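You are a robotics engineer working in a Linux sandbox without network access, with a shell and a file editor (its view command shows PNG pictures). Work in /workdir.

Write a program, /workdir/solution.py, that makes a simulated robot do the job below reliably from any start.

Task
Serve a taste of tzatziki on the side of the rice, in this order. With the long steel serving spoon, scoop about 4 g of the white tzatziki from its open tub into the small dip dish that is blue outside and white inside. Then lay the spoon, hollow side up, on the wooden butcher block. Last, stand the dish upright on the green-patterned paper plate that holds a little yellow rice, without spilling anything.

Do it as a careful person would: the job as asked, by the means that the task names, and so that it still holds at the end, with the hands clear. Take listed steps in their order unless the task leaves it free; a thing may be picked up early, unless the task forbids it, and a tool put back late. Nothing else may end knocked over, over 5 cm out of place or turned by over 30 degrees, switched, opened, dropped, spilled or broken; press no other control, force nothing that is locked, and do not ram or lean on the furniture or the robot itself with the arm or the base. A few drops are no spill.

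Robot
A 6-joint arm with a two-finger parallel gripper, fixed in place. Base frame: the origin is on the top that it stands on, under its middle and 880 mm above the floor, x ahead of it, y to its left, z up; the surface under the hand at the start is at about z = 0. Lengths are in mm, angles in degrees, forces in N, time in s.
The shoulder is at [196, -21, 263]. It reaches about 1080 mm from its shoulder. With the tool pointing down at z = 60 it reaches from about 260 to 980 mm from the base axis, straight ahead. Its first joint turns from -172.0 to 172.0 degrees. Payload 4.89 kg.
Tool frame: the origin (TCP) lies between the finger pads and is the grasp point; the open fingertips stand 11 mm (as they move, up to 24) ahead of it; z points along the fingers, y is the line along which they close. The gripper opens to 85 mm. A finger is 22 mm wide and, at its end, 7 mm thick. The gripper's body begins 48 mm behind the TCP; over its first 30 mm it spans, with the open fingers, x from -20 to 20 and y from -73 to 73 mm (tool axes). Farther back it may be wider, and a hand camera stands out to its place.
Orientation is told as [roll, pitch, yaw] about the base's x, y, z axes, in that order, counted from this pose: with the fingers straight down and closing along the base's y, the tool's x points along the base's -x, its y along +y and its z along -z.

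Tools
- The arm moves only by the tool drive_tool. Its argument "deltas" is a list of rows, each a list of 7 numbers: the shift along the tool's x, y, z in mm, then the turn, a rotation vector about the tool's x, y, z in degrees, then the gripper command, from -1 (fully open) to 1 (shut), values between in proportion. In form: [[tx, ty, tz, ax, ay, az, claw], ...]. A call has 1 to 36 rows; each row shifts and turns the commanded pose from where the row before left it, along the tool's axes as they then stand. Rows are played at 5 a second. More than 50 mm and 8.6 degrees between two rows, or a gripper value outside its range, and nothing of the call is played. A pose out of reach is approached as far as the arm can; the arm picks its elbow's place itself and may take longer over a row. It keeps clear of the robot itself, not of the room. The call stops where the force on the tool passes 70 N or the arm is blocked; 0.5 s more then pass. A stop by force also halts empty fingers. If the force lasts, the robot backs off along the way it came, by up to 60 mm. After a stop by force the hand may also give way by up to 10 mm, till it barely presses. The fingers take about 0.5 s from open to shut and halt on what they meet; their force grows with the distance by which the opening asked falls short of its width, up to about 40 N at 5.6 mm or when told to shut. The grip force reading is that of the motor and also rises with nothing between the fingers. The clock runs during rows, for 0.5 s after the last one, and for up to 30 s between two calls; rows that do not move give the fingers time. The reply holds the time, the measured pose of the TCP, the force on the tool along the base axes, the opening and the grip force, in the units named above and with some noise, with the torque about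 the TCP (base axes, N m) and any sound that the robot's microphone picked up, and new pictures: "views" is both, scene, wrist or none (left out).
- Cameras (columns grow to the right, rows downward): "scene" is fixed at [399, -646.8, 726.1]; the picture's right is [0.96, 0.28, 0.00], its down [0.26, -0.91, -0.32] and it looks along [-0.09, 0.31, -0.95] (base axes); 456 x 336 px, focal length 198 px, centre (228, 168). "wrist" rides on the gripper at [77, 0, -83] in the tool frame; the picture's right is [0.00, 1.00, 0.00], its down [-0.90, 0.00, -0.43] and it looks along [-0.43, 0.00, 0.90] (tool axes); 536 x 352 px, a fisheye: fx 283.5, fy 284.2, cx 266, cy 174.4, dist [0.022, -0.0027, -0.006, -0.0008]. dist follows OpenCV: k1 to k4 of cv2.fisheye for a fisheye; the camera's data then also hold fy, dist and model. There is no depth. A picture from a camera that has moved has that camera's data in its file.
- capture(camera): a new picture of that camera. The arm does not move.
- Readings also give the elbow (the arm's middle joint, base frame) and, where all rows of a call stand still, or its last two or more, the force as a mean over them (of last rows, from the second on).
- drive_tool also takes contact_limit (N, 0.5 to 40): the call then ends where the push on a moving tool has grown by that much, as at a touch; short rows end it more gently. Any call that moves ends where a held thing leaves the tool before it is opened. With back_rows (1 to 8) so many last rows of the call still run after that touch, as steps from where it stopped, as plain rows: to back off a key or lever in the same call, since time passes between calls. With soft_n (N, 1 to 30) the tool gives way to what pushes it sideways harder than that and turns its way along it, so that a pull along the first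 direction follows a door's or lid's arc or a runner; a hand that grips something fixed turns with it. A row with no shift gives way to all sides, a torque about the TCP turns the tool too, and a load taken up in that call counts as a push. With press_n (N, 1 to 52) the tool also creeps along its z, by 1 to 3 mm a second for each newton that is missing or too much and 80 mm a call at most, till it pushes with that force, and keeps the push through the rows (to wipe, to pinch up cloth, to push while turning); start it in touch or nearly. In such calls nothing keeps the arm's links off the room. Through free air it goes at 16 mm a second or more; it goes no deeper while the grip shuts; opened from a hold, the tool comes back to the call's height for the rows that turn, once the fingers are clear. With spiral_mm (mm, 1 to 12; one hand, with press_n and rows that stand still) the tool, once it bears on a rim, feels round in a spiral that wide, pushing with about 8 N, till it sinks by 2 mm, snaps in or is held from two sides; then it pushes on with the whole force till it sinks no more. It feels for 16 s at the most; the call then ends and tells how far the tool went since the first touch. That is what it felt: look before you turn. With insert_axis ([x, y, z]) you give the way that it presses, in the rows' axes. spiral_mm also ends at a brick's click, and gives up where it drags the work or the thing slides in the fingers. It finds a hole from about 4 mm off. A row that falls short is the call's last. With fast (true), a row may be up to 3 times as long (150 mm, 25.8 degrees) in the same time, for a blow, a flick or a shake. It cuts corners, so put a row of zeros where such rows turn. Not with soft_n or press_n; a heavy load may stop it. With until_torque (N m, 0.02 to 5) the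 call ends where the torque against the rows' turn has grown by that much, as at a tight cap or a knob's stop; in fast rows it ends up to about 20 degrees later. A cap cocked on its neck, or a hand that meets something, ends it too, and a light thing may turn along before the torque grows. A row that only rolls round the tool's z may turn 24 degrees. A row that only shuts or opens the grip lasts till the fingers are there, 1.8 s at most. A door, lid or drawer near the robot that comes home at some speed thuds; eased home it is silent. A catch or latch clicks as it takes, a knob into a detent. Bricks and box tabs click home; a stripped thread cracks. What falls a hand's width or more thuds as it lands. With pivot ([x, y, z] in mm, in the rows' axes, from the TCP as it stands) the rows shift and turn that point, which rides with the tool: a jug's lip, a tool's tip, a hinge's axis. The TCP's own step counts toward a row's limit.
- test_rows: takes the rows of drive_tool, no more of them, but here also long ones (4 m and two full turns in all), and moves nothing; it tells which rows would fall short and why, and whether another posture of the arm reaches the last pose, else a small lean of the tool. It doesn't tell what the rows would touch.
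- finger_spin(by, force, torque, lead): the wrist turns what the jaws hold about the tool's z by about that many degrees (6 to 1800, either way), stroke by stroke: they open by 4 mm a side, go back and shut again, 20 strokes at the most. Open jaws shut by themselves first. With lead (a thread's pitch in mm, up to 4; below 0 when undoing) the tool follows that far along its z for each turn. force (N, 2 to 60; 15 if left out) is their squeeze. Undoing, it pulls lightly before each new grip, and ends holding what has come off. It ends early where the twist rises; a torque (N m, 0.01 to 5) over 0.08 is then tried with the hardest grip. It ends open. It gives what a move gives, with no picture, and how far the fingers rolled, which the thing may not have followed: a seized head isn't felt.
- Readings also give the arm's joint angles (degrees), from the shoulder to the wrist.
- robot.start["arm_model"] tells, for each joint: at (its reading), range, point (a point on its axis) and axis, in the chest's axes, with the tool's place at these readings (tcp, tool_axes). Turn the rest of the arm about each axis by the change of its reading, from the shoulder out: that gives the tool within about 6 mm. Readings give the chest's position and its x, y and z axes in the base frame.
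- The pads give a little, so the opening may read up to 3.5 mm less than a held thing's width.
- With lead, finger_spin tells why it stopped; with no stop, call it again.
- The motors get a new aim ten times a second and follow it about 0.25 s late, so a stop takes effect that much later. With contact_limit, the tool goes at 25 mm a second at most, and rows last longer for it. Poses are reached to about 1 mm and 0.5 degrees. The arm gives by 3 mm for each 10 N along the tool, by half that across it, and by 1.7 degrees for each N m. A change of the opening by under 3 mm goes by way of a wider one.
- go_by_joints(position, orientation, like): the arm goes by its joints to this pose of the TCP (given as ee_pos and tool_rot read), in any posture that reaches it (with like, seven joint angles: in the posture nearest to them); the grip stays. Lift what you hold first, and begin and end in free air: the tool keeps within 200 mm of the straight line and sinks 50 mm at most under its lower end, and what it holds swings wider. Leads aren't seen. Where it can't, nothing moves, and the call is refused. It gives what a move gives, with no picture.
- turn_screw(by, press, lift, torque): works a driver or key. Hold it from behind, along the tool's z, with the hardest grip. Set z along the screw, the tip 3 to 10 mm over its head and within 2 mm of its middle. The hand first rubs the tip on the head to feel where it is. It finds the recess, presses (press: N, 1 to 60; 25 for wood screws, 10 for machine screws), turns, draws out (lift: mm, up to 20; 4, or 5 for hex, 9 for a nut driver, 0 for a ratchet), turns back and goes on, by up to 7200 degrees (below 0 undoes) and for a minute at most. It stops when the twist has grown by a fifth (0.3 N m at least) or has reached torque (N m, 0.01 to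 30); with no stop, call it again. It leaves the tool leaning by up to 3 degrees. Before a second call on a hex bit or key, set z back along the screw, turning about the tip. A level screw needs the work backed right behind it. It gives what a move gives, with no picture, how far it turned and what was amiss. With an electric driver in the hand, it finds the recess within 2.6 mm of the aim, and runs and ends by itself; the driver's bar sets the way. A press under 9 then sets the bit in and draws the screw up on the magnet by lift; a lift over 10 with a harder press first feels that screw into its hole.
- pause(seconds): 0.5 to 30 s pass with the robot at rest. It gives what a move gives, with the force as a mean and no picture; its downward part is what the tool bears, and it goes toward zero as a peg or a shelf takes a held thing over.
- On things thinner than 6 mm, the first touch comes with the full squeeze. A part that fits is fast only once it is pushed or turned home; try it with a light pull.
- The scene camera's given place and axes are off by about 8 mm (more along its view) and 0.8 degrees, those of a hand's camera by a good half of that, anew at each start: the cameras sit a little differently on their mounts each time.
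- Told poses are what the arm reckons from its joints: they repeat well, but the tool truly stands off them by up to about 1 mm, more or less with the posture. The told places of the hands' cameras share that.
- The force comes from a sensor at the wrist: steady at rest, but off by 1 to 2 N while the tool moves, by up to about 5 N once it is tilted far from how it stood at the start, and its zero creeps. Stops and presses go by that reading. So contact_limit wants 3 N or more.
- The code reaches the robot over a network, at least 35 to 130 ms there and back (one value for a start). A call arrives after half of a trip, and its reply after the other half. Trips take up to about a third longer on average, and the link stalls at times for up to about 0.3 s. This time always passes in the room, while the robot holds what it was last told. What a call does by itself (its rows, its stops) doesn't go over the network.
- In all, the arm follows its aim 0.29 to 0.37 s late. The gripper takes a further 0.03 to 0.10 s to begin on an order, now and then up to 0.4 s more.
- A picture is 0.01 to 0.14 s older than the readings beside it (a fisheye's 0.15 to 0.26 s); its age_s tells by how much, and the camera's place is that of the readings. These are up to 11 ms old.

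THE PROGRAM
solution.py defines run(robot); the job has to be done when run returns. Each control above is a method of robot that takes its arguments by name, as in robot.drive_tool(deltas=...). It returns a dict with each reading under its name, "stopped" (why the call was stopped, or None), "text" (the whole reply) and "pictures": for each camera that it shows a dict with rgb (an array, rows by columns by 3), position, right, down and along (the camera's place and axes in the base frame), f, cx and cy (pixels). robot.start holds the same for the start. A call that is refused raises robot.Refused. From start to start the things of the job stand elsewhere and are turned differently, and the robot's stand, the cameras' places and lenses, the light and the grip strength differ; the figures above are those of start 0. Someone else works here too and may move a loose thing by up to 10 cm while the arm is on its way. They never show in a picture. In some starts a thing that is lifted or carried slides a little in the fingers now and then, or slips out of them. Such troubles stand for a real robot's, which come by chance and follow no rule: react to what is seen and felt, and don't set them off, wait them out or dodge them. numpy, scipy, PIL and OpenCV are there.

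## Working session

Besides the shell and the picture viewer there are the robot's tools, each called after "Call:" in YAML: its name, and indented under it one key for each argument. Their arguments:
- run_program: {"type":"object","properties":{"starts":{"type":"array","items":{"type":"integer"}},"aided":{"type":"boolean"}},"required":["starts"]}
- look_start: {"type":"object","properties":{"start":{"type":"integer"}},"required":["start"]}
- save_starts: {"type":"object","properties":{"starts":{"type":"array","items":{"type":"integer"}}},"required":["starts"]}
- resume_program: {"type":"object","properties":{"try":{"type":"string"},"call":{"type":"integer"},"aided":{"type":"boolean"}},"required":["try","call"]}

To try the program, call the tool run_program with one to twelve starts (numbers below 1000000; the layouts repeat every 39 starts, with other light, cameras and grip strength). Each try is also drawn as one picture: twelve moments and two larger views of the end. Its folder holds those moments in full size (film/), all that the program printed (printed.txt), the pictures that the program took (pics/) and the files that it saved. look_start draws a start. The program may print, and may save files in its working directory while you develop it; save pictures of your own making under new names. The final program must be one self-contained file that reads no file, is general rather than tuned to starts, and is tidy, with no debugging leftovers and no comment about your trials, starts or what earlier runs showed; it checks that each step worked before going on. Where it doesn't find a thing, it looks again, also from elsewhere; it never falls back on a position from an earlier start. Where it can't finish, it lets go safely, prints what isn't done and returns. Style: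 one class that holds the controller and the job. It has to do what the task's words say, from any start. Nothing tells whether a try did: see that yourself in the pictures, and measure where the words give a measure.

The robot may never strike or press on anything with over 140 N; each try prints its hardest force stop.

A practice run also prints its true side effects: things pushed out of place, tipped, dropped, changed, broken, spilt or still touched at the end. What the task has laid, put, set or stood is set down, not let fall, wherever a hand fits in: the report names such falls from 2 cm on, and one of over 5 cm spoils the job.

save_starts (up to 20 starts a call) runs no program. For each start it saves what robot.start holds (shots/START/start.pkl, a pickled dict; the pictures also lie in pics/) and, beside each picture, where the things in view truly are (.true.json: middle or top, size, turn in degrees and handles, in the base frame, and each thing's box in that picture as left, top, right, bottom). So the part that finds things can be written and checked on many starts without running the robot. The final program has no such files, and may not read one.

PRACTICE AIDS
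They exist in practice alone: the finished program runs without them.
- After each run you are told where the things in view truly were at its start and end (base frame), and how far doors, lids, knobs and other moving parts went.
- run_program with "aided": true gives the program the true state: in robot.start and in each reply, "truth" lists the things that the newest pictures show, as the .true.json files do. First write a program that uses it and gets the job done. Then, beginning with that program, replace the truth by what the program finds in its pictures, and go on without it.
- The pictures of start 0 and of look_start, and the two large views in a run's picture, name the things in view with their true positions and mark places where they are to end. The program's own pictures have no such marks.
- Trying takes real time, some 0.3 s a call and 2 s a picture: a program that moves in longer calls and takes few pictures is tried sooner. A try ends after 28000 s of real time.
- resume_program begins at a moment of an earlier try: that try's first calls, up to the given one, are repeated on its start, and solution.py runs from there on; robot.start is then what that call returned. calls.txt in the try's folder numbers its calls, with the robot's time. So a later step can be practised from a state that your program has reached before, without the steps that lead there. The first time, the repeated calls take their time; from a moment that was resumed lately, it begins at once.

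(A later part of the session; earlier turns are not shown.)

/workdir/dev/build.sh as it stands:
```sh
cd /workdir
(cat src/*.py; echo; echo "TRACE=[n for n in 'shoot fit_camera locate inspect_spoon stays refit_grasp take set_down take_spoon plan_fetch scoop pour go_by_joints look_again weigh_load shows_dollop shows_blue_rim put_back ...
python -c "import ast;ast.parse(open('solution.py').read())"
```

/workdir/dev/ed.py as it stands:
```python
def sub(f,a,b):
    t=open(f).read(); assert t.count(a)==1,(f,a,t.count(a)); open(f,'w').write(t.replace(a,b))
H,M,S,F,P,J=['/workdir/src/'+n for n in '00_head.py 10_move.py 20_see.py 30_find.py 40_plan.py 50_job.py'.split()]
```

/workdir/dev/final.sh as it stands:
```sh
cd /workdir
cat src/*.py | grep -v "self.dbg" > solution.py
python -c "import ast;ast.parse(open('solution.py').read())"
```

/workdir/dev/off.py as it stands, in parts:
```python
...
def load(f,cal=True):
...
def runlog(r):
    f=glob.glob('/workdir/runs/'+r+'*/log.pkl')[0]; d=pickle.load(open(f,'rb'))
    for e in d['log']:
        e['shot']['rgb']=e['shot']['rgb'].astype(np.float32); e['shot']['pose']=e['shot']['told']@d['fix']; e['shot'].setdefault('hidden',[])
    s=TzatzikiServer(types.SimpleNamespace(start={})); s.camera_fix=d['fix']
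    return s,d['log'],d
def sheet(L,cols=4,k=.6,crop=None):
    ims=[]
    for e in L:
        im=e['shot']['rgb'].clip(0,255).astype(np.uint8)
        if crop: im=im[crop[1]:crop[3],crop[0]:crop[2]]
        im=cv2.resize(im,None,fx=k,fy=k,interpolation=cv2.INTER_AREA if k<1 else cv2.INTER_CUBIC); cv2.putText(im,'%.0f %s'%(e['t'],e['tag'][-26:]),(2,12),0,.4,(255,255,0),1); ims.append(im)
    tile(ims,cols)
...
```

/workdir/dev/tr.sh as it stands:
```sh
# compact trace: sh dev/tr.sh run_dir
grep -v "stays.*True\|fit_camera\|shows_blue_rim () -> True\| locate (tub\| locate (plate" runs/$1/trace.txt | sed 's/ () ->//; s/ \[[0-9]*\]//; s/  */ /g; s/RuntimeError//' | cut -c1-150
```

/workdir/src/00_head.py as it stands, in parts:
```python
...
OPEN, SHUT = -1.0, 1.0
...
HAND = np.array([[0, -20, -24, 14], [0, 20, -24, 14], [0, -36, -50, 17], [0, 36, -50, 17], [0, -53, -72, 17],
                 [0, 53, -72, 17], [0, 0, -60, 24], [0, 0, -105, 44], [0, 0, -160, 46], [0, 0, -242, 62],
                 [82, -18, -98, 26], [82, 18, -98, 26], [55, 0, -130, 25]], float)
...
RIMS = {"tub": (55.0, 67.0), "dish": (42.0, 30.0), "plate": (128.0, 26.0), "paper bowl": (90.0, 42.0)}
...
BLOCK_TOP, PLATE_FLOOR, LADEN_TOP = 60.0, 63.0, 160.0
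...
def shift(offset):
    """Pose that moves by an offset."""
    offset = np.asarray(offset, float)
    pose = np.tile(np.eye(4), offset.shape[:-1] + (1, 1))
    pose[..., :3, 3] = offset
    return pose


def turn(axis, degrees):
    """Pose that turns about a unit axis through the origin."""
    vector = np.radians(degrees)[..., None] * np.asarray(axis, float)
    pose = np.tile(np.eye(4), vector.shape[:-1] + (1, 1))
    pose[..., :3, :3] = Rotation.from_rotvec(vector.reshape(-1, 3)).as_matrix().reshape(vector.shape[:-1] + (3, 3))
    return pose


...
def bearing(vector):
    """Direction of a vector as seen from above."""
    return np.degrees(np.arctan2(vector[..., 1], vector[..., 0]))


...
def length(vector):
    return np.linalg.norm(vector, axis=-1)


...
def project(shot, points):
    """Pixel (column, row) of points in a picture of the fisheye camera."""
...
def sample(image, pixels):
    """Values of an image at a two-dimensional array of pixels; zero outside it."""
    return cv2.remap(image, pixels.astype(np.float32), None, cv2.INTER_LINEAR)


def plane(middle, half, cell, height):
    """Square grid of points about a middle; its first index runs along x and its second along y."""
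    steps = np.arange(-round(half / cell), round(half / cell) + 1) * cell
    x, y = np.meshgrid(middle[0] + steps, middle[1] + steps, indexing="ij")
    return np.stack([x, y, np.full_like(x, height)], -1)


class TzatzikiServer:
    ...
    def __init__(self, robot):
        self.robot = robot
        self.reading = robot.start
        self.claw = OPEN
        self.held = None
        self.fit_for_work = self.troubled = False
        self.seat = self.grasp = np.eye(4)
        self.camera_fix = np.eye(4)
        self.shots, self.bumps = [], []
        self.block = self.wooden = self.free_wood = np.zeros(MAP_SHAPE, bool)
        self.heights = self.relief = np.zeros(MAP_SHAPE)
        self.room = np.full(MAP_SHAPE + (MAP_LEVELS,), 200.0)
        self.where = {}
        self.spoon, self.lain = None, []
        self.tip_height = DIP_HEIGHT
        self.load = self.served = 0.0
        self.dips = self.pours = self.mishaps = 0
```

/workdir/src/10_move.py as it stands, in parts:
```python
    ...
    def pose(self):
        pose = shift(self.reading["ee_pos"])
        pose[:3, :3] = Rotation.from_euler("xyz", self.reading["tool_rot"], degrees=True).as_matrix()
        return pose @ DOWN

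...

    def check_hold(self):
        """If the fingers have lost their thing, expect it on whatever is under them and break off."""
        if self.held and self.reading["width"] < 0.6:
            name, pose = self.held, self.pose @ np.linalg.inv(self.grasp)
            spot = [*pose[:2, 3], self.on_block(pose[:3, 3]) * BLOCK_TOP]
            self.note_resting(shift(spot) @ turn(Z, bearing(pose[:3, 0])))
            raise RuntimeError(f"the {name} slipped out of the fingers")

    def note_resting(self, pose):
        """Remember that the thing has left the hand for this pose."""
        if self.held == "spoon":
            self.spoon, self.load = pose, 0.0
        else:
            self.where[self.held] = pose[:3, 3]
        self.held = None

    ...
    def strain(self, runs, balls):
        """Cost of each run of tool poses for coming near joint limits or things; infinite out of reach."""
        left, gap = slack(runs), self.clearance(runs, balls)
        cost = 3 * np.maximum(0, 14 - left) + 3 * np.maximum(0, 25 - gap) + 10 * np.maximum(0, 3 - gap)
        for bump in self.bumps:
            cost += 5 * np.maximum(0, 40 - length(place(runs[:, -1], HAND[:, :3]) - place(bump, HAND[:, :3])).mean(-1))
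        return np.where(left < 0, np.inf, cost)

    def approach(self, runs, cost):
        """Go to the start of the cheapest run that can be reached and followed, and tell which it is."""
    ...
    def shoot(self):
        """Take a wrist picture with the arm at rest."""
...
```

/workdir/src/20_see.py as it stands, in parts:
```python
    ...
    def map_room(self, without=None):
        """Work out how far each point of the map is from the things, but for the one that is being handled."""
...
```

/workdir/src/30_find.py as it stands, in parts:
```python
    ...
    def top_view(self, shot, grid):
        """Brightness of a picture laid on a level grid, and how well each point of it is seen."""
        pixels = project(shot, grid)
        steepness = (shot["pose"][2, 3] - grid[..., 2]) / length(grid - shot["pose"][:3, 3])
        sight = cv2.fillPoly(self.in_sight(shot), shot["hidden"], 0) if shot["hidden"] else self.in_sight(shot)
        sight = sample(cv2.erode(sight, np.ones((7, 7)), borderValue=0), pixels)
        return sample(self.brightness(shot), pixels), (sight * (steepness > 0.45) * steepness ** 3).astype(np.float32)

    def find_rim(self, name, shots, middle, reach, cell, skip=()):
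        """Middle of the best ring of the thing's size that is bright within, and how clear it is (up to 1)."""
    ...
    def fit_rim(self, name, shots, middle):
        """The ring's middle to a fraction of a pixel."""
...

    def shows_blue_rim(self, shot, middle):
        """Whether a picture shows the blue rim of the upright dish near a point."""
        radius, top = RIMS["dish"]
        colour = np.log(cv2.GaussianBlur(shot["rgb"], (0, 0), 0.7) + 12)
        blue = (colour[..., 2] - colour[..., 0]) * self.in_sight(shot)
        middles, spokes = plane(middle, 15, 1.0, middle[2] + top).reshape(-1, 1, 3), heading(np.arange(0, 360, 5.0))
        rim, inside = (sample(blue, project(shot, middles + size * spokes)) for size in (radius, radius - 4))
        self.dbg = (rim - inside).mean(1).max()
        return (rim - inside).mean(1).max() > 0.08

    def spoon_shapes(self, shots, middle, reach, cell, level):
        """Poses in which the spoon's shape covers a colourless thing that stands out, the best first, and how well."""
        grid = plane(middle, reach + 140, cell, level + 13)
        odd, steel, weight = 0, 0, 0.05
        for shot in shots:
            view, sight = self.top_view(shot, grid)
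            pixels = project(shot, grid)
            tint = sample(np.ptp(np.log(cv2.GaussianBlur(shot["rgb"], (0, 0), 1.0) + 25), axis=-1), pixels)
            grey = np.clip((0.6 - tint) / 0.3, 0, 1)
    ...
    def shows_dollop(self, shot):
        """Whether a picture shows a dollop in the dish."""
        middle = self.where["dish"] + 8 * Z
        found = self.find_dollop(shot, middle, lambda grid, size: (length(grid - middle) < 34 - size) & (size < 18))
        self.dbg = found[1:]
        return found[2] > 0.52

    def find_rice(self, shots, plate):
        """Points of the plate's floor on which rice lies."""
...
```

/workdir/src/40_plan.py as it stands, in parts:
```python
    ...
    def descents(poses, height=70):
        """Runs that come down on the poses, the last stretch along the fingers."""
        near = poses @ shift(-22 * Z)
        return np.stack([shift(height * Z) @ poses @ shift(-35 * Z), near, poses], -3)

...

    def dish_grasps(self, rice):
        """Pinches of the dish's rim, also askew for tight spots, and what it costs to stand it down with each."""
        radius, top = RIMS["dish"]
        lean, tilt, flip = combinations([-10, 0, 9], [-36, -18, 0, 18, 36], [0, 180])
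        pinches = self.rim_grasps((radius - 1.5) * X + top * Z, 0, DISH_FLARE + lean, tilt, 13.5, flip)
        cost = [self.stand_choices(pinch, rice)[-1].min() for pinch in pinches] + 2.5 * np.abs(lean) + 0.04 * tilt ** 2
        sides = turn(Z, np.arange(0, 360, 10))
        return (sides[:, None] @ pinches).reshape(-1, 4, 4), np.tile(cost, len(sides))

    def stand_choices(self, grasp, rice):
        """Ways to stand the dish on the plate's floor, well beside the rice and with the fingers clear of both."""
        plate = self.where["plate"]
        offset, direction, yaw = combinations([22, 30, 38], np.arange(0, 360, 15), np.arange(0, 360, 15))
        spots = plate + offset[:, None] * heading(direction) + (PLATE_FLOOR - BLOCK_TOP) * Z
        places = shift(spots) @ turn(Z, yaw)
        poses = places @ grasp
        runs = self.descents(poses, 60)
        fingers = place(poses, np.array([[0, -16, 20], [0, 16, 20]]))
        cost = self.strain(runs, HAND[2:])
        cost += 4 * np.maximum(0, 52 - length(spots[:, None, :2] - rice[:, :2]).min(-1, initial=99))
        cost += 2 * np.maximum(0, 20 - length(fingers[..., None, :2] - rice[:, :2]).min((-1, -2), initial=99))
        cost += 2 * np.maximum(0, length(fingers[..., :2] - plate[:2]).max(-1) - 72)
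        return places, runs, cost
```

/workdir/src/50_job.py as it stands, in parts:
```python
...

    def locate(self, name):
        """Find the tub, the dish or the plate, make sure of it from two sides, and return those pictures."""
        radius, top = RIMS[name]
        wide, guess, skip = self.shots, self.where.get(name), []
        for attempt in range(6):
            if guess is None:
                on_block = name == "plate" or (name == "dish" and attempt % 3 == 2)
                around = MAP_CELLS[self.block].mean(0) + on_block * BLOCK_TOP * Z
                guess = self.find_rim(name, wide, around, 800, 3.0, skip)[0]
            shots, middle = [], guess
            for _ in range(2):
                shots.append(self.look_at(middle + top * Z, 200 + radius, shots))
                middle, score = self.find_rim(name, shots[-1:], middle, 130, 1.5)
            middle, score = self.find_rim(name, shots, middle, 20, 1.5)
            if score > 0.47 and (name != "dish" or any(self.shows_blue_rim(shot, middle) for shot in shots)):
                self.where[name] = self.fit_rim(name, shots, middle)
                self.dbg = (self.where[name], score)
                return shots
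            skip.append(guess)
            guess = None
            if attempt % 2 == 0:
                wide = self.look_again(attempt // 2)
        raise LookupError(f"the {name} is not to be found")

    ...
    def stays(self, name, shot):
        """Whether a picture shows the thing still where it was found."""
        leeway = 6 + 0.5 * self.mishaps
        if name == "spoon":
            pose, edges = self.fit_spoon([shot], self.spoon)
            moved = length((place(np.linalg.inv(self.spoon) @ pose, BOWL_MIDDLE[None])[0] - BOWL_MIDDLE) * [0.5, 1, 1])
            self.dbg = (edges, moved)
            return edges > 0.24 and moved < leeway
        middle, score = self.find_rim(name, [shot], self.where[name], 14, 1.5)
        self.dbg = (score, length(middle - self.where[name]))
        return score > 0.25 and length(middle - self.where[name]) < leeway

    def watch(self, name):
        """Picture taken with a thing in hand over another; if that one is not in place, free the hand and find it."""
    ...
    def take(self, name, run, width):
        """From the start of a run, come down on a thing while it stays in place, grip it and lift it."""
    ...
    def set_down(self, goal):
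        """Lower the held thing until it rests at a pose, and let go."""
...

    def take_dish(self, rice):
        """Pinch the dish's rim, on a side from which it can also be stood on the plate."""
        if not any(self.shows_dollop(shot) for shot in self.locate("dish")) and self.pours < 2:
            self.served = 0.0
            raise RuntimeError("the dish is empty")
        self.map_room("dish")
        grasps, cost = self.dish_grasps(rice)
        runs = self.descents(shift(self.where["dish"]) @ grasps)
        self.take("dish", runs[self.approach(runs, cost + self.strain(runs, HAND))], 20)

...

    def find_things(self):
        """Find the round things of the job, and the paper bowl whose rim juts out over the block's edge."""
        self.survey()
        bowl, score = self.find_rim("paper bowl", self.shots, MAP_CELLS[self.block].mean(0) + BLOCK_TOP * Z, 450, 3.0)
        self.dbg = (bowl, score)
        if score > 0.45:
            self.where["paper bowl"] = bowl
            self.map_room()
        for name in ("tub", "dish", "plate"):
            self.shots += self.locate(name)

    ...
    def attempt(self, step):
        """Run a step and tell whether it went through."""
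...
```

View /workdir/runs/039_start400/film.png

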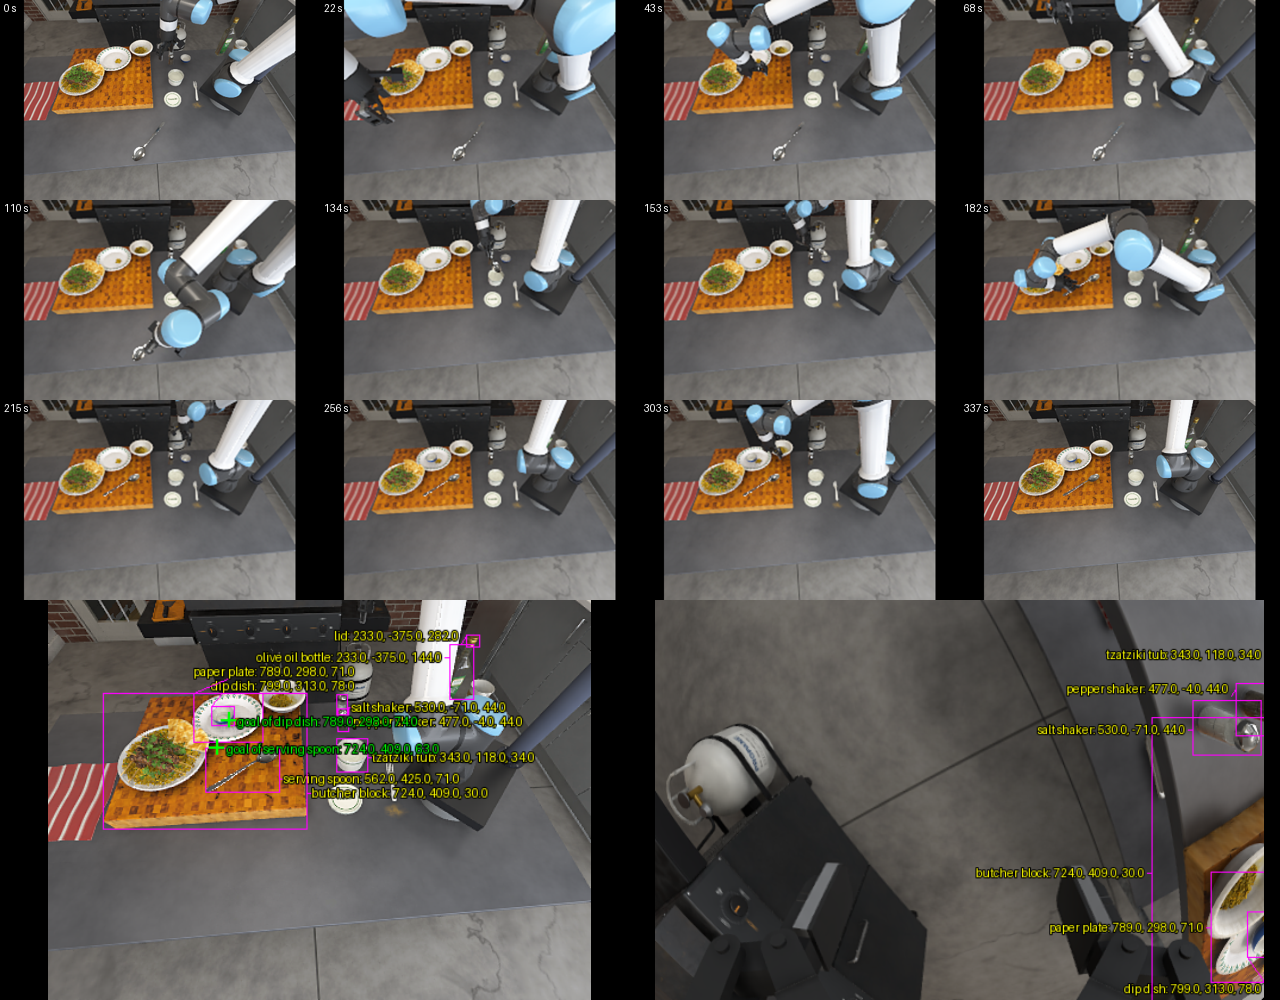

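```bash
cd /workdir; cat > w/t5.py <<'E'
exec(open('dev/off.py').read())
_,L,d=runlog('039_start400')
E_=[e for e in L if 225<e['t']<275]
for e in E_: print(e['t'],e['tag'],e['where']['dish'],e['tool'][:3,3])
sheet(E_[:9],3,.8)
E
python w/t5.py; awk '$2>232 && $2<250' runs/039_start400/calls.txt
```

```text
227.3 take [ 407.96 -110.05    0.  ] [ 424.7 -157.6   60.5]
229.5 take [ 407.96 -110.05    0.  ] [ 423.  -151.4   40.7]
245.6  [817.27 287.64  60.  ] [841.8 248.9 282.5]
247.6  [817.27 287.64  60.  ] [779.7 250.1 220.5]
249.2 locate [817.27 287.64  60.  ] [780.4 250.8 231.2]
251.1 locate [817.27 287.64  60.  ] [830.6 185.8 233.6]
255.9 locate/look_again [817.27 287.64  60.  ] [ 449.2 -348.5  410. ]
259.1 locate/look_again [817.27 287.64  60.  ] [580.4 -15.7 408.6]
262.2 locate/look_again [817.27 287.64  60.  ] [467.7 322.  410. ]
265.4 locate/look_again [817.27 287.64  60.  ] [166.2 508.5 409.9]
269.4 locate [817.27 287.64  60.  ] [385.4 155.  173.1]
272.8 locate [817.27 287.64  60.  ] [395.2 186.4 158.5]
120 233.2 s drive_tool
121 233.4 s test_rows
122 240.3 s drive_tool
123 242.0 s drive_tool
124 243.8 s drive_tool
125 245.6 s drive_tool
126 245.8 s capture
127 245.9 s test_rows
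128 247.6 s drive_tool
129 247.8 s capture
130 247.9 s test_rows
131 249.2 s drive_tool
132 249.3 s capture
133 249.5 s test_rows
```

View /workdir/w/m.png

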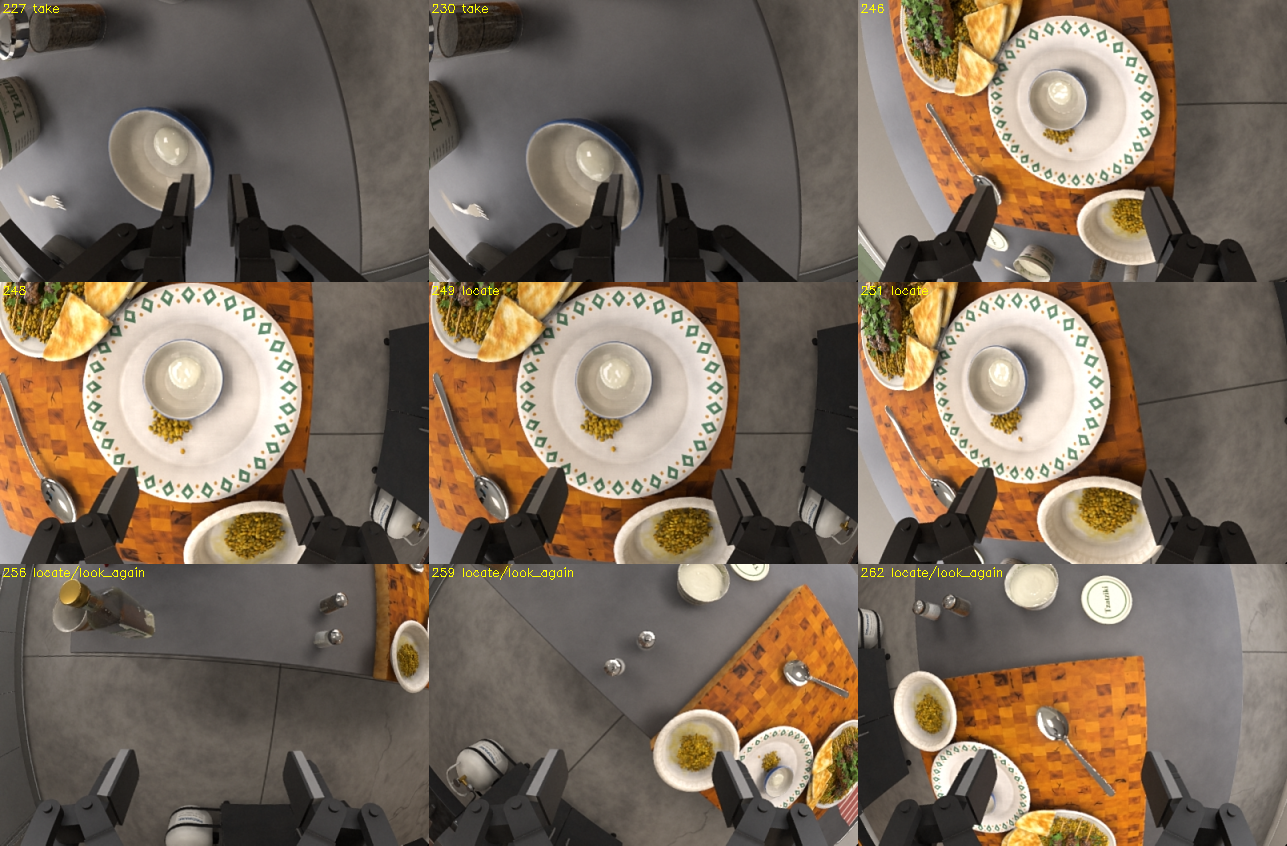

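```bash
cd /workdir; cat > w/t6.py <<'E'
exec(open('dev/off.py').read())
s,L,d=runlog('039_start400')
A=[e['shot'] for e in L if 245<e['t']<252]
mid=np.array([817.27,287.64,60.])
for rad in (42,41,40.5,40,39.5,39):
    RIMS['dish']=(rad,30.)
    print(rad,[ (lambda r:(r[0][:2].round(1).tolist(),round(float(r[1]),2)))(s.find_rim('dish',sh,mid,130,1.5)) for sh in ([A[2]],[A[3]],A[2:4])])
W=[e['shot'] for e in L if 255<e['t']<266]
for rad in (42,40,39,38):
    RIMS['dish']=(rad,30.); print('wide',rad,s.find_rim('dish',W,mid,800,3.0))
for r in sorted(glob.glob('runs/039_start*'))+sorted(glob.glob('runs/037_start*')):
    s,L,d=runlog(r[5:])
    E_=[e for e in L if e['tag'].endswith('locate')]
    dish=[e for e in L if 'dish' in e['where']][0]['where']['dish']
    first=[e for e in E_ if 'dish' not in e['where'] and 'tub' in e['where']][-2:]
    sh=[e['shot'] for e in first]; out=[]
    tk=[e for e in L if e['tag']=='take'][-3:]
    for rad in (42,40.5,40):
        RIMS['dish']=(rad,30.); m,sc=s.find_rim('dish',sh,dish,20,1.5); out.append('%.2f/%.1f'%(sc,length(m-dish)))
        out.append('('+' '.join('%.2f'%s.find_rim('dish',[e['shot']],e['where']['dish'],14,1.5)[1] for e in tk)+')')
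        e=L[-1]; m,sc=s.find_rim('dish',[e['shot']],e['where']['dish'],14,1.5); out.append('end %.2f |'%sc)
    print(r[5:],*out)
E
python w/t6.py
```

```text
42 [([842.8, 232.1], 0.34), ([814.3, 212.6], 0.36), ([844.3, 230.6], 0.28)]
41 [([866.8, 259.1], 0.35), ([832.3, 218.6], 0.34), ([868.3, 257.6], 0.3)]
40.5 [([868.3, 257.6], 0.35), ([847.3, 227.6], 0.34), ([869.8, 256.1], 0.3)]
40 [([868.3, 257.6], 0.36), ([847.3, 227.6], 0.34), ([869.8, 256.1], 0.31)]
39.5 [([868.3, 257.6], 0.35), ([848.8, 227.6], 0.32), ([869.8, 256.1], 0.29)]
39 [([869.8, 257.6], 0.33), ([848.8, 226.1], 0.32), ([871.3, 256.1], 0.28)]
wide 42 (array([358.27, 122.64,  60.  ]), np.float32(0.37938812))
wide 40 (array([361.27, 122.64,  60.  ]), np.float32(0.3380008))
wide 39 (array([757.27, 452.64,  60.  ]), np.float32(0.34040263))
wide 38 (array([754.27, 452.64,  60.  ]), np.float32(0.34774634))
039_start397 0.84/0.0 (0.80 0.72 0.68) end 0.34 | 0.63/0.0 (0.60 0.71 0.67) end 0.31 | 0.45/0.0 (0.44 0.68 0.66) end 0.22 |
039_start399 0.83/0.0 (0.81 0.72 0.64) end 0.19 | 0.60/0.0 (0.55 0.64 0.56) end 0.19 | 0.42/0.0 (0.36 0.59 0.53) end 0.19 |
039_start400 0.81/0.0 (0.79 0.62 0.53) end 0.00 | 0.56/0.0 (0.52 0.49 0.43) end 0.00 | 0.37/0.0 (0.31 0.43 0.39) end 0.00 |
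039_start401 0.83/0.0 (0.80 0.67 0.59) end 0.22 | 0.52/0.0 (0.48 0.62 0.53) end 0.19 | 0.31/1.5 (0.27 0.57 0.49) end 0.18 |
039_start403 0.82/0.0 (0.79 0.67 0.58) end 0.23 | 0.50/0.0 (0.55 0.57 0.48) end 0.20 | 0.29/3.4 (0.38 0.53 0.48) end 0.13 |
039_start404 0.82/0.0 (0.82 0.68 0.57) end 0.22 | 0.57/0.0 (0.57 0.62 0.55) end 0.23 | 0.38/0.0 (0.37 0.57 0.53) end 0.22 |
039_start406 0.81/0.0 (0.75 0.63 0.56) end 0.13 | 0.53/0.0 (0.46 0.49 0.45) end 0.13 | 0.31/0.0 (0.28 0.41 0.43) end 0.13 |
039_start407 0.82/0.0 (0.82 0.69 0.59) end 0.09 | 0.58/0.0 (0.54 0.58 0.48) end 0.13 | 0.39/0.0 (0.36 0.51 0.43) end 0.14 |
039_start408 0.82/0.0 (0.80 0.64 0.58) end 0.22 | 0.53/0.0 (0.51 0.56 0.50) end 0.22 | 0.32/0.0 (0.39 0.53 0.48) end 0.16 |
039_start410 0.82/0.0 (0.82 0.70 0.65) end 0.19 | 0.57/0.0 (0.50 0.58 0.56) end 0.20 | 0.37/1.5 (0.29 0.54 0.50) end 0.11 |
039_start411 0.85/0.0 (0.79 0.73 0.66) end 0.39 | 0.66/0.0 (0.58 0.70 0.65) end 0.34 | 0.50/0.0 (0.42 0.65 0.61) end 0.25 |
039_start412 0.81/0.0 (0.80 0.58 0.52) end 0.23 | 0.48/0.0 (0.41 0.40 0.37) end 0.18 | 0.25/0.0 (0.25 0.33 0.36) end 0.22 |
037_start152 0.80/0.0 (0.77 0.64 0.55) end 0.10 | 0.48/0.0 (0.44 0.52 0.44) end 0.10 | 0.25/0.0 (0.28 0.48 0.43) end 0.07 |
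037_start154 0.76/0.0 (0.81 0.46 0.59) end 0.25 | 0.58/0.0 (0.62 0.43 0.54) end 0.28 | 0.41/0.0 (0.44 0.40 0.49) end 0.20 |
037_start160 0.83/0.0 (0.77 0.71 0.66) end 0.08 | 0.61/0.0 (0.56 0.70 0.65) end 0.20 | 0.40/0.0 (0.37 0.66 0.62) end 0.15 |
037_start179 0.75/0.0 (0.81 0.73 0.69) end 0.55 | 0.53/0.0 (0.69 0.63 0.62) end 0.55 | 0.37/1.5 (0.62 0.59 0.59) end 0.55 |
037_start200 0.83/0.0 (0.78 0.69 0.65) end 0.45 | 0.59/0.0 (0.50 0.65 0.60) end 0.36 | 0.41/0.0 (0.33 0.61 0.57) end 0.28 |
037_start229 0.81/0.0 (0.78 0.69 0.66) end 0.39 | 0.64/0.0 (0.60 0.67 0.64) end 0.36 | 0.48/0.0 (0.42 0.65 0.64) end 0.24 |
037_start259 0.82/0.0 (0.81 0.62 0.60) end 0.22 | 0.58/0.0 (0.54 0.62 0.56) end 0.20 | 0.36/0.0 (0.31 0.56 0.49) end 0.13 |
037_start275 0.81/0.0 (0.79 0.67 0.59) end 0.15 | 0.48/0.0 (0.39 0.51 0.43) end 0.09 | 0.25/0.0 (0.24 0.47 0.41) end 0.08 |
```

```bash
cd /workdir; cat > w/t7.py <<'E'
exec(open('dev/off.py').read())
def blueness(shot):
    c=np.log(cv2.GaussianBlur(shot["rgb"],(0,0),0.7)+12); return c[...,2]-c[...,0]
def fb(self,shots,middle,reach,cell=1.5,k=0.08):
    radius,top=RIMS['dish']
    grid=plane(middle,reach+radius+3*cell,cell,middle[2]+top)
    spokes=length(plane([0,0],radius+3*cell,cell,0))
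    ring,inner=(np.exp(-0.5*((spokes-size)/(0.6*cell))**2).astype(np.float32) for size in (radius-0.5,radius-5))
    ring/=ring.sum(); inner/=inner.sum()
    total=weight=0
    for shot in shots:
        sight=self.top_view(shot,grid)[1]
        line=cv2.morphologyEx(sample(blueness(shot),project(shot,grid)),cv2.MORPH_TOPHAT,np.ones((9,9)))
        total=total+cv2.filter2D(sight*np.clip(line/k,0,1),-1,ring-inner,borderType=0); weight=weight+cv2.filter2D(sight,-1,ring,borderType=0)
    score=total/(weight+min(0.15,0.06*len(shots)))*(length(grid[...,:2]-middle[:2])<=reach)
    b=np.unravel_index(score.argmax(),score.shape); s2=score*(length(grid-grid[b])>15)
    return grid[b][:2].round(1).tolist(),round(float(score[b]),2),round(float(s2.max()),2)
s,L,d=runlog('039_start400')
A=[e['shot'] for e in L if 245<e['t']<252]
mid=np.array([817.27,287.64,60.])
for k in (.06,.1,.15): print(k,[fb(s,sh,mid,130,k=k) for sh in ([A[0]],[A[2]],[A[3]],A[2:4])])
W=[e['shot'] for e in L if 255<e['t']<266]; print('wide',fb(s,W,mid,800,3.0))
for r in sorted(glob.glob('runs/039_start*'))+sorted(glob.glob('runs/037_start*')):
    s,L,d=runlog(r[5:])
    E_=[e for e in L if e['tag'].endswith('locate')]
    dish=[e for e in L if 'dish' in e['where']][0]['where']['dish']
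    sh=[e['shot'] for e in E_ if 'dish' not in e['where'] and 'tub' in e['where']][-2:]
    pl=[e['shot'] for e in E_ if 'dish' in e['where'] and 'plate' not in e['where']][-2:]
    e=L[-1]
    print(r[5:],'table',fb(s,sh,dish,130,k=.1)[1:],'empty plate',fb(s,pl,e['where']['plate'],130,k=.1)[1:],'end',fb(s,[e['shot']],e['where']['dish'],60,k=.1),e['where']['dish'][:2].round())
E
python w/t7.py
```

```text
0.06 [([797.8, 314.6], 0.64, 0.2), ([799.3, 313.1], 0.78, 0.31), ([797.8, 314.6], 0.72, 0.27), ([799.3, 313.1], 0.72, 0.24)]
0.1 [([799.3, 313.1], 0.57, 0.19), ([799.3, 313.1], 0.68, 0.3), ([799.3, 314.6], 0.62, 0.22), ([799.3, 313.1], 0.64, 0.23)]
0.15 [([799.3, 313.1], 0.47, 0.18), ([799.3, 313.1], 0.51, 0.26), ([799.3, 313.1], 0.53, 0.2), ([799.3, 313.1], 0.52, 0.21)]
wide ([718.3, 236.6], 0.21, 0.19)
039_start397 table (0.72, 0.14) empty plate (0.13, 0.13) end ([170.3, 600.2], 0.6, 0.17) [167. 600.]
039_start399 table (0.47, 0.09) empty plate (0.14, 0.14) end ([755.5, -355.3], 0.59, 0.11) [ 757. -357.]
039_start400 table (0.6, 0.08) empty plate (0.16, 0.15) end ([710.8, 181.1], 0.0, 0.0) [817. 288.]
039_start401 table (0.53, 0.09) empty plate (0.15, 0.14) end ([804.7, -358.6], 0.64, 0.11) [ 806. -356.]
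039_start403 table (0.59, 0.15) empty plate (0.14, 0.13) end ([804.0, -351.8], 0.65, 0.11) [ 805. -355.]
039_start404 table (0.51, 0.09) empty plate (0.12, 0.12) end ([822.7, 319.0], 0.64, 0.12) [821. 319.]
039_start406 table (0.64, 0.11) empty plate (0.14, 0.14) end ([807.2, -354.5], 0.67, 0.12) [ 807. -354.]
039_start407 table (0.54, 0.11) empty plate (0.12, 0.12) end ([820.5, 315.7], 0.67, 0.11) [821. 319.]
039_start408 table (0.61, 0.18) empty plate (0.11, 0.11) end ([601.9, -169.7], 0.63, 0.11) [ 600. -168.]
039_start410 table (0.56, 0.1) empty plate (0.14, 0.12) end ([805.1, -298.6], 0.63, 0.08) [ 805. -305.]
039_start411 table (0.62, 0.18) empty plate (0.12, 0.12) end ([598.2, -171.1], 0.6, 0.15) [ 601. -168.]
039_start412 table (0.58, 0.1) empty plate (0.14, 0.13) end ([805.8, -353.9], 0.63, 0.16) [ 806. -355.]
037_start152 table (0.59, 0.09) empty plate (0.14, 0.13) end ([758.6, -308.4], 0.68, 0.1) [ 759. -305.]
037_start154 table (0.43, 0.11) empty plate (0.13, 0.12) end ([542.8, 10.6], 0.58, 0.13) [543.   6.]
037_start160 table (0.67, 0.15) empty plate (0.14, 0.13) end ([167.3, 598.5], 0.65, 0.12) [167. 600.]
037_start179 table (0.56, 0.12) empty plate (0.11, 0.11) end ([602.0, -165.1], 0.6, 0.16) [ 600. -168.]
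037_start200 table (0.62, 0.16) empty plate (0.15, 0.14) end ([599.2, -171.2], 0.63, 0.14) [ 601. -168.]
037_start229 table (0.64, 0.14) empty plate (0.15, 0.13) end ([168.5, 599.5], 0.6, 0.19) [169. 601.]
037_start259 table (0.62, 0.09) empty plate (0.14, 0.13) end ([806.7, -308.6], 0.68, 0.11) [ 807. -306.]
037_start275 table (0.53, 0.09) empty plate (0.13, 0.13) end ([807.4, -357.7], 0.62, 0.11) [ 806. -356.]
```

```bash
cd /workdir; cp -r src w/src_039; python - <<'E'
exec(open('dev/ed.py').read())
t=open(F).read(); a=t.index('    def shows_blue_rim'); b=t.index('    def spoon_shapes')
new='''    def find_blue_rim(self, shots, middle, reach):
        """Middle of the best thin blue ring of the upright dish's size, and how clear it is (up to 1)."""
        (radius, top), cell = RIMS["dish"], 1.5
        grid = plane(middle, reach + radius + 3 * cell, cell, middle[2] + top)
        spokes = length(plane([0, 0], radius + 3 * cell, cell, 0))
        rings = [np.exp(-0.5 * ((spokes - radius + inset) / (0.6 * cell)) ** 2) for inset in (0.5, 5)]
        rim, inside = ((ring / ring.sum()).astype(np.float32) for ring in rings)
        total, weight = 0, 0
        for shot in shots:
            sight = self.top_view(shot, grid)[1]
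            colour = np.log(cv2.GaussianBlur(shot["rgb"], (0, 0), 0.7) + 12)
            blue = sample(colour[..., 2] - colour[..., 0], project(shot, grid))
            line = np.clip(cv2.morphologyEx(blue, cv2.MORPH_TOPHAT, np.ones((9, 9))) / 0.07, 0, 1)
            total = total + cv2.filter2D(sight * line, -1, rim - inside, borderType=0)
            weight = weight + cv2.filter2D(sight, -1, rim, borderType=0)
        score = total / (weight + 0.06 * len(shots)) * (length(grid[..., :2] - middle[:2]) <= reach)
        best = np.unravel_index(score.argmax(), score.shape)
        self.dbg = (grid[best], score[best])
        return grid[best] - top * Z, score[best]

    def spot(self, name, shots, middle, reach):
        """A round thing's middle in close pictures, and how clear it is; on white the dish shows by its blue rim."""
        found = [self.find_rim(name, shots, middle, reach, 1.5)]
        if name == "dish" and middle[2]:
            found.append(self.find_blue_rim(shots, middle, reach))
        return max(found, key=lambda entry: entry[1])

'''
open(F,'w').write(t[:a]+new+t[b:])
f=H if 'def check_hold' in open(H).read() else M
sub(f,'''            spot = [*pose[:2, 3], self.on_block(pose[:3, 3]) * BLOCK_TOP]
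            self.note_resting(shift(spot) @ turn(Z, bearing(pose[:3, 0])))
''','''            over_plate = length(pose[:2, 3] - self.where["plate"][:2]) < RIMS["plate"][0]
            ground = PLATE_FLOOR if over_plate else self.on_block(pose[:3, 3]) * BLOCK_TOP
            self.note_resting(shift([*pose[:2, 3], ground]) @ turn(Z, bearing(pose[:3, 0])))
''')
f=H if 'self.spoon, self.lain = None, []' in open(H).read() else M
sub(f,'''        self.spoon, self.lain = None, []
''','''        self.spoon, self.lain = None, []
        self.rice = np.zeros((0, 3))
''')
sub(f,"self.fit_for_work = self.troubled = False\n        self.seat","self.fit_for_work = self.troubled = self.filled = False\n        self.seat")
g=P if 'def locate(self' in open(P).read() else J
sub(g,'''            if guess is None:
                on_block = name == "plate" or (name == "dish" and attempt % 3 == 2)
''','''            if name == "dish" and attempt == 2 and "plate" in self.where:
                guess = np.append(self.where["plate"][:2], PLATE_FLOOR)
            if guess is None:
                on_block = name == "plate" or (name == "dish" and attempt in (3, 5))
''')
sub(g,'''                middle, score = self.find_rim(name, shots[-1:], middle, 130, 1.5)
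            middle, score = self.find_rim(name, shots, middle, 20, 1.5)
            if score > 0.47 and (name != "dish" or any(self.shows_blue_rim(shot, middle) for shot in shots)):
''','''                middle, score = self.spot(name, shots[-1:], middle, 130)
            middle, score = self.spot(name, shots, middle, 20)
            if score > 0.47 and (name != "dish" or middle[2] or self.find_blue_rim(shots, middle, 4)[1] > 0.25):
''')
sub(g,"middle, score = self.find_rim(name, [shot], self.where[name], 14, 1.5)","middle, score = self.spot(name, [shot], self.where[name], 14)")
t=open(J).read(); a=t.index('    def take_dish'); b=t.index('    def find_things')
new='''    def take_dish(self):
        """See that the helping is in the dish, and pinch its rim on a side from which it can be stood on the plate."""
        shots = self.locate("dish")
        self.filled = self.filled or self.pours > 1 or any(self.shows_dollop(shot) for shot in shots)
        if not self.filled:
            self.served = 0.0
            raise RuntimeError("the dish is empty")
        self.map_room("dish")
        grasps, cost = self.dish_grasps()
        runs = self.descents(shift(self.where["dish"]) @ grasps)
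        self.take("dish", runs[self.approach(runs, cost + self.strain(runs, HAND))], 20)

    def stand_dish(self):
        """Stand the dish on the plate beside the rice, also if it has fallen onto it, and see that it stands there."""
        covered = self.rice[length(self.rice - self.where["dish"]) < 80]
        self.rice = np.vstack([covered, self.find_rice(self.locate("plate"), self.where["plate"])])
        if not self.held:
            self.take_dish()
        places, runs, cost = self.stand_choices(self.grasp)
        best = self.approach(runs, cost)
        self.watch("plate")
        self.set_down(places[best])
        if self.find_blue_rim([self.shoot()], self.where["dish"], 15)[1] < 0.3:
            self.locate("dish")
            if length(self.where["dish"] - places[best, :3, 3]) > 15:
                raise RuntimeError("the dish is not where it was stood")

'''
open(J,'w').write(t[:a]+new+t[b:])
sub(P,"def dish_grasps(self, rice):","def dish_grasps(self):")
sub(P,"self.stand_choices(pinch, rice)","self.stand_choices(pinch)")
sub(P,"def stand_choices(self, grasp, rice):","def stand_choices(self, grasp):")
sub(P,'''        plate = self.where["plate"]
        offset''','''        plate, rice = self.where["plate"], self.rice
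        offset''')
E
grep -n "shows_blue_rim\|rice" src/*.py | cut -c1-150; awk 'length>120' src/*.py; sed -i 's/shows_blue_rim/find_blue_rim/' dev/build.sh
cat > w/t8.py <<'E'
exec(open('dev/off.py').read())
s,L,d=runlog('039_start400')
A=[e['shot'] for e in L if 245<e['t']<252]
mid=np.array([817.27,287.64,63.])
m,sc=s.spot('dish',A[2:4],mid,130); print(m,sc,s.fit_rim('dish',A[2:4],m))
s.where['dish']=m; print([(s.shows_dollop(a),s.dbg) for a in A])
for r in sorted(glob.glob('runs/03[79]_start*')):
    s,L,d=runlog(r[5:])
    E_=[e for e in L if e['tag'].endswith('locate')]
    dish=[e for e in L if 'dish' in e['where']][0]['where']['dish']
    sh=[e['shot'] for e in E_ if 'dish' not in e['where'] and 'tub' in e['where']][-2:]
    tb=[e['shot'] for e in E_ if 'tub' not in e['where']][-2:]
    e=L[-1]
    print(r[5:],'%.2f'%s.find_blue_rim(sh,dish,4)[1],'tub %.2f'%s.find_blue_rim(tb,e['where']['tub'],130)[1],'end %.2f'%s.find_blue_rim([e['shot']],e['where']['dish'],15)[1])
E
python w/t8.py
cat > w/res.py <<'E'

RESUME=('039_start400',240.3)
def job(s):
    d=pickle.load(open('/workdir/runs/039_start400/log.pkl','rb'))
    s.rice=s.find_rice([x for x,e in zip(s.shots,[e for e in d['log'] if e['t']<=240.3 and not e['held'] and not e['tag'].endswith('take')]) if 196<e['t']<210],s.where['plate']); print('rice',len(s.rice))
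    s.served,s.pours,s.filled,s.held,s.claw=4,1,True,'dish',SHUT
    s.attempt(s.check_hold); s.attempt(s.recover)
    for _ in range(2):
        if s.attempt(s.stand_dish): break
        s.attempt(s.recover)
E
sh dev/build.sh w/res.py
```

```text
src/00_head.py:1:"""Serve a taste of tzatziki: spoon it into the dip dish, lay the spoon on the block, stand the dish by the rice.
src/00_head.py:206:        self.rice = np.zeros((0, 3))
src/30_find.py:243:    def find_rice(self, shots, plate):
src/30_find.py:244:        """Points of the plate's floor on which rice lies."""
src/40_plan.py:142:        """Ways to stand the dish on the plate's floor, well beside the rice and with the fingers clear of both."""
src/40_plan.py:143:        plate, rice = self.where["plate"], self.rice
src/40_plan.py:151:        cost += 4 * np.maximum(0, 52 - length(spots[:, None, :2] - rice[:, :2]).min(-1, initial=99))
src/40_plan.py:152:        cost += 2 * np.maximum(0, 20 - length(fingers[..., None, :2] - rice[:, :2]).min((-1, -2), initial=99))
src/50_job.py:308:        """Stand the dish on the plate beside the rice, also if it has fallen onto it, and see that it stands there."""
src/50_job.py:309:        covered = self.rice[length(self.rice - self.where["dish"]) < 80]
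src/50_job.py:310:        self.rice = np.vstack([covered, self.find_rice(self.locate("plate"), self.where["plate"])])
[799.27 313.14  63.  ] 0.7578506 [798.87 313.17  63.  ]
[(np.True_, (np.float64(22.0), np.float32(0.60756385))), (np.True_, (np.float64(34.5), np.float32(0.68275154))), (np.True_, (np.float64(35.0), np.float32(0.69258356))), (np.True_, (np.float64(27.5), np.float32(0.62159115)))]
037_start152 0.64 tub 0.10 end 0.71
037_start154 0.47 tub 0.08 end 0.60
037_start160 0.73 tub 0.10 end 0.70
037_start179 0.64 tub 0.06 end 0.67
037_start200 0.68 tub 0.08 end 0.67
037_start229 0.69 tub 0.12 end 0.62
037_start259 0.67 tub 0.07 end 0.71
037_start275 0.58 tub 0.08 end 0.66
039_start397 0.78 tub 0.11 end 0.64
039_start399 0.53 tub 0.07 end 0.64
039_start400 0.67 tub 0.05 end 0.00
039_start401 0.60 tub 0.13 end 0.68
039_start403 0.67 tub 0.08 end 0.66
039_start404 0.57 tub 0.04 end 0.67
039_start406 0.68 tub 0.09 end 0.70
039_start407 0.60 tub 0.06 end 0.71
039_start408 0.68 tub 0.14 end 0.66
039_start410 0.61 tub 0.08 end 0.66
039_start411 0.66 tub 0.10 end 0.63
039_start412 0.66 tub 0.12 end 0.69
```

Call:
resume_program:
  try: "039_start400"
  call: 122

```text
start 400: the program ran to its end; ended at 293 s after 34 calls; force stops 0; side effects: oil dish was dropped, not set down; dip dish was let fall 13 cm into its place; picture: runs/040_start400/film.png
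truly, at the start (base frame, mm): serving spoon middle [192.0, 554.0, 11.0], turned 93.0 degrees; tzatziki tub middle [343.0, 118.0, 34.0], turned 62.0 degrees; dip dish middle [408.0, -110.0, 15.0], turned -162.0 degrees; butcher block middle [724.0, 409.0, 30.0], turned -135.0 degrees; paper plate middle [789.0, 300.0, 73.0], turned -135.0 degrees; tzatziki tub lid middle [258.0, 258.0, 5.0], turned -135.0 degrees; pepper shaker middle [477.0, -4.0, 44.0], turned -105.0 degrees; plastic fork middle [177.0, 92.0, 6.0], turned -51.0 degrees; salt shaker middle [530.0, -71.0, 44.0], turned -135.0 degrees; paper bowl middle [702.0, 95.0, 81.0], turned -135.0 degrees
truly, at the end (base frame, mm): serving spoon middle [562.0, 425.0, 71.0], turned -104.0 degrees; tzatziki tub middle [343.0, 118.0, 34.0], turned 62.0 degrees; dip dish middle [822.0, 317.0, 78.0], turned -114.0 degrees; butcher block middle [724.0, 409.0, 30.0], turned -135.0 degrees; paper plate middle [789.0, 298.0, 71.0], turned -135.0 degrees; pita wedge middle [750.0, 453.0, 91.0]; pita wedge middle [817.0, 460.0, 91.0]; pita wedge middle [864.0, 459.0, 89.0]; paper bowl middle [702.0, 95.0, 81.0], turned -135.0 degrees; kefta kebab middle [796.0, 535.0, 106.0], turned -155.0 degrees; kefta kebab middle [775.0, 566.0, 104.0], turned -155.0 degrees; serving platter middle [798.0, 563.0, 73.0], turned -135.0 degrees; kefta kebab middle [817.0, 605.0, 93.0], turned 115.0 degrees; kefta kebab middle [765.0, 598.0, 104.0], turned -154.0 degrees; kefta kebab middle [856.0, 606.0, 93.0], turned 115.0 degrees; pepper shaker middle [477.0, -4.0, 44.0], turned -105.0 degrees
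rice 462
Trouble: the dish slipped out of the fingers.
```

```bash
cd /workdir; sh dev/tr.sh 040_start400; sh dev/final.sh; grep -n "dbg\|TRACE\|pickle\|open(" solution.py; awk 'length>120' solution.py; python -c "import solution"; tail -75 solution.py
```

```text
257.8 find_blue_rim (130) -> ([799.5, 313.2, 63.0],0.81) ([799.5, 313.2, 93.0],0.81) w 85.3 
260.2 find_blue_rim (130) -> ([798.0, 313.2, 63.0],0.68) ([798.0, 313.2, 93.0],0.68) w 85.3 
260.2 find_blue_rim (20) -> ([799.5, 313.2, 63.0],0.75) ([799.5, 313.2, 93.0],0.75) w 85.3 
260.2 locate (dish) -> (,) ([798.4, 313.2, 63.0],0.75) w 85.3 
267.3 find_blue_rim (14) -> ([798.4, 311.7, 63.0],0.70) ([798.4, 311.7, 93.0],0.70) w 20.0 
271.9 find_blue_rim (14) -> ([798.4, 313.2, 63.0],0.59) ([798.4, 313.2, 93.0],0.59) w 20.0 
274.2 find_blue_rim (14) -> ([796.9, 311.7, 63.0],0.53) ([796.9, 311.7, 93.0],0.53) w 20.0 
277.8 take (dish,20) -> w 4.7 
292.3 set_down w 16.9 
292.3 find_blue_rim (15) -> ([821.7, 315.3, 63.0],0.74) ([821.7, 315.3, 93.0],0.74) w 16.9 

    def stand_dish(self):
        """Stand the dish on the plate beside the rice, also if it has fallen onto it, and see that it stands there."""
        covered = self.rice[length(self.rice - self.where["dish"]) < 80]
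        self.rice = np.vstack([covered, self.find_rice(self.locate("plate"), self.where["plate"])])
        if not self.held:
            self.take_dish()
        places, runs, cost = self.stand_choices(self.grasp)
        best = self.approach(runs, cost)
        self.watch("plate")
        self.set_down(places[best])
        if self.find_blue_rim([self.shoot()], self.where["dish"], 15)[1] < 0.3:
            self.locate("dish")
            if length(self.where["dish"] - places[best, :3, 3]) > 15:
                raise RuntimeError("the dish is not where it was stood")

    def find_things(self):
        """Find the round things of the job, and the paper bowl whose rim juts out over the block's edge."""
        self.survey()
        bowl, score = self.find_rim("paper bowl", self.shots, MAP_CELLS[self.block].mean(0) + BLOCK_TOP * Z, 450, 3.0)
        if score > 0.45:
            self.where["paper bowl"] = bowl
            self.map_room()
        for name in ("tub", "dish", "plate"):
            self.shots += self.locate(name)

    def recover(self):
        """After a mishap, get the hand up into free air; after the second with one hold, put the thing back."""
        if not self.held:
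            self.set_claw(0.4)
        self.rise(60)
        if self.held and self.troubled:
            self.put_back()
        self.troubled = True
        if not self.held:
            self.set_claw(OPEN)

    def let_go(self):
        """Put back what is in the hand, or else lower it onto what is under it."""
        if self.held and not self.attempt(self.put_back) and self.held:
            self.follow(shift(-self.pose[2, 3] * Z) @ self.pose, 25, touch=5)
            self.held = None
            self.release()

    def attempt(self, step):
        """Run a step and tell whether it went through."""
        try:
            step()
        except (RuntimeError, ValueError, cv2.error, self.robot.Refused) as trouble:
            print(f"Trouble: {trouble}.")
            return False
        return True

    def serve(self):
        """Do the steps in their order, going over one again after a mishap."""
        steps = [("finding the things", self.find_things), ("spooning the tzatziki into the dish", self.dose),
                 ("laying the spoon on the block", self.lay_spoon), ("standing the dish on the plate", self.stand_dish)]
        done = 0
        try:
            while done < len(steps) and self.mishaps < 12:
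                if self.attempt(steps[done][1]):
                    done += 1
                else:
                    self.mishaps += 1
                    self.attempt(self.recover)
                    done = done if self.served >= ENOUGH else min(done, 1)
        except LookupError as trouble:
            print(f"Trouble: {trouble}.")
        if done < len(steps):
            self.attempt(self.let_go)
            print("Not done: " + "; ".join(what for what, _ in steps[done:]) + ".")


def run(robot):
    TzatzikiServer(robot).serve()
```

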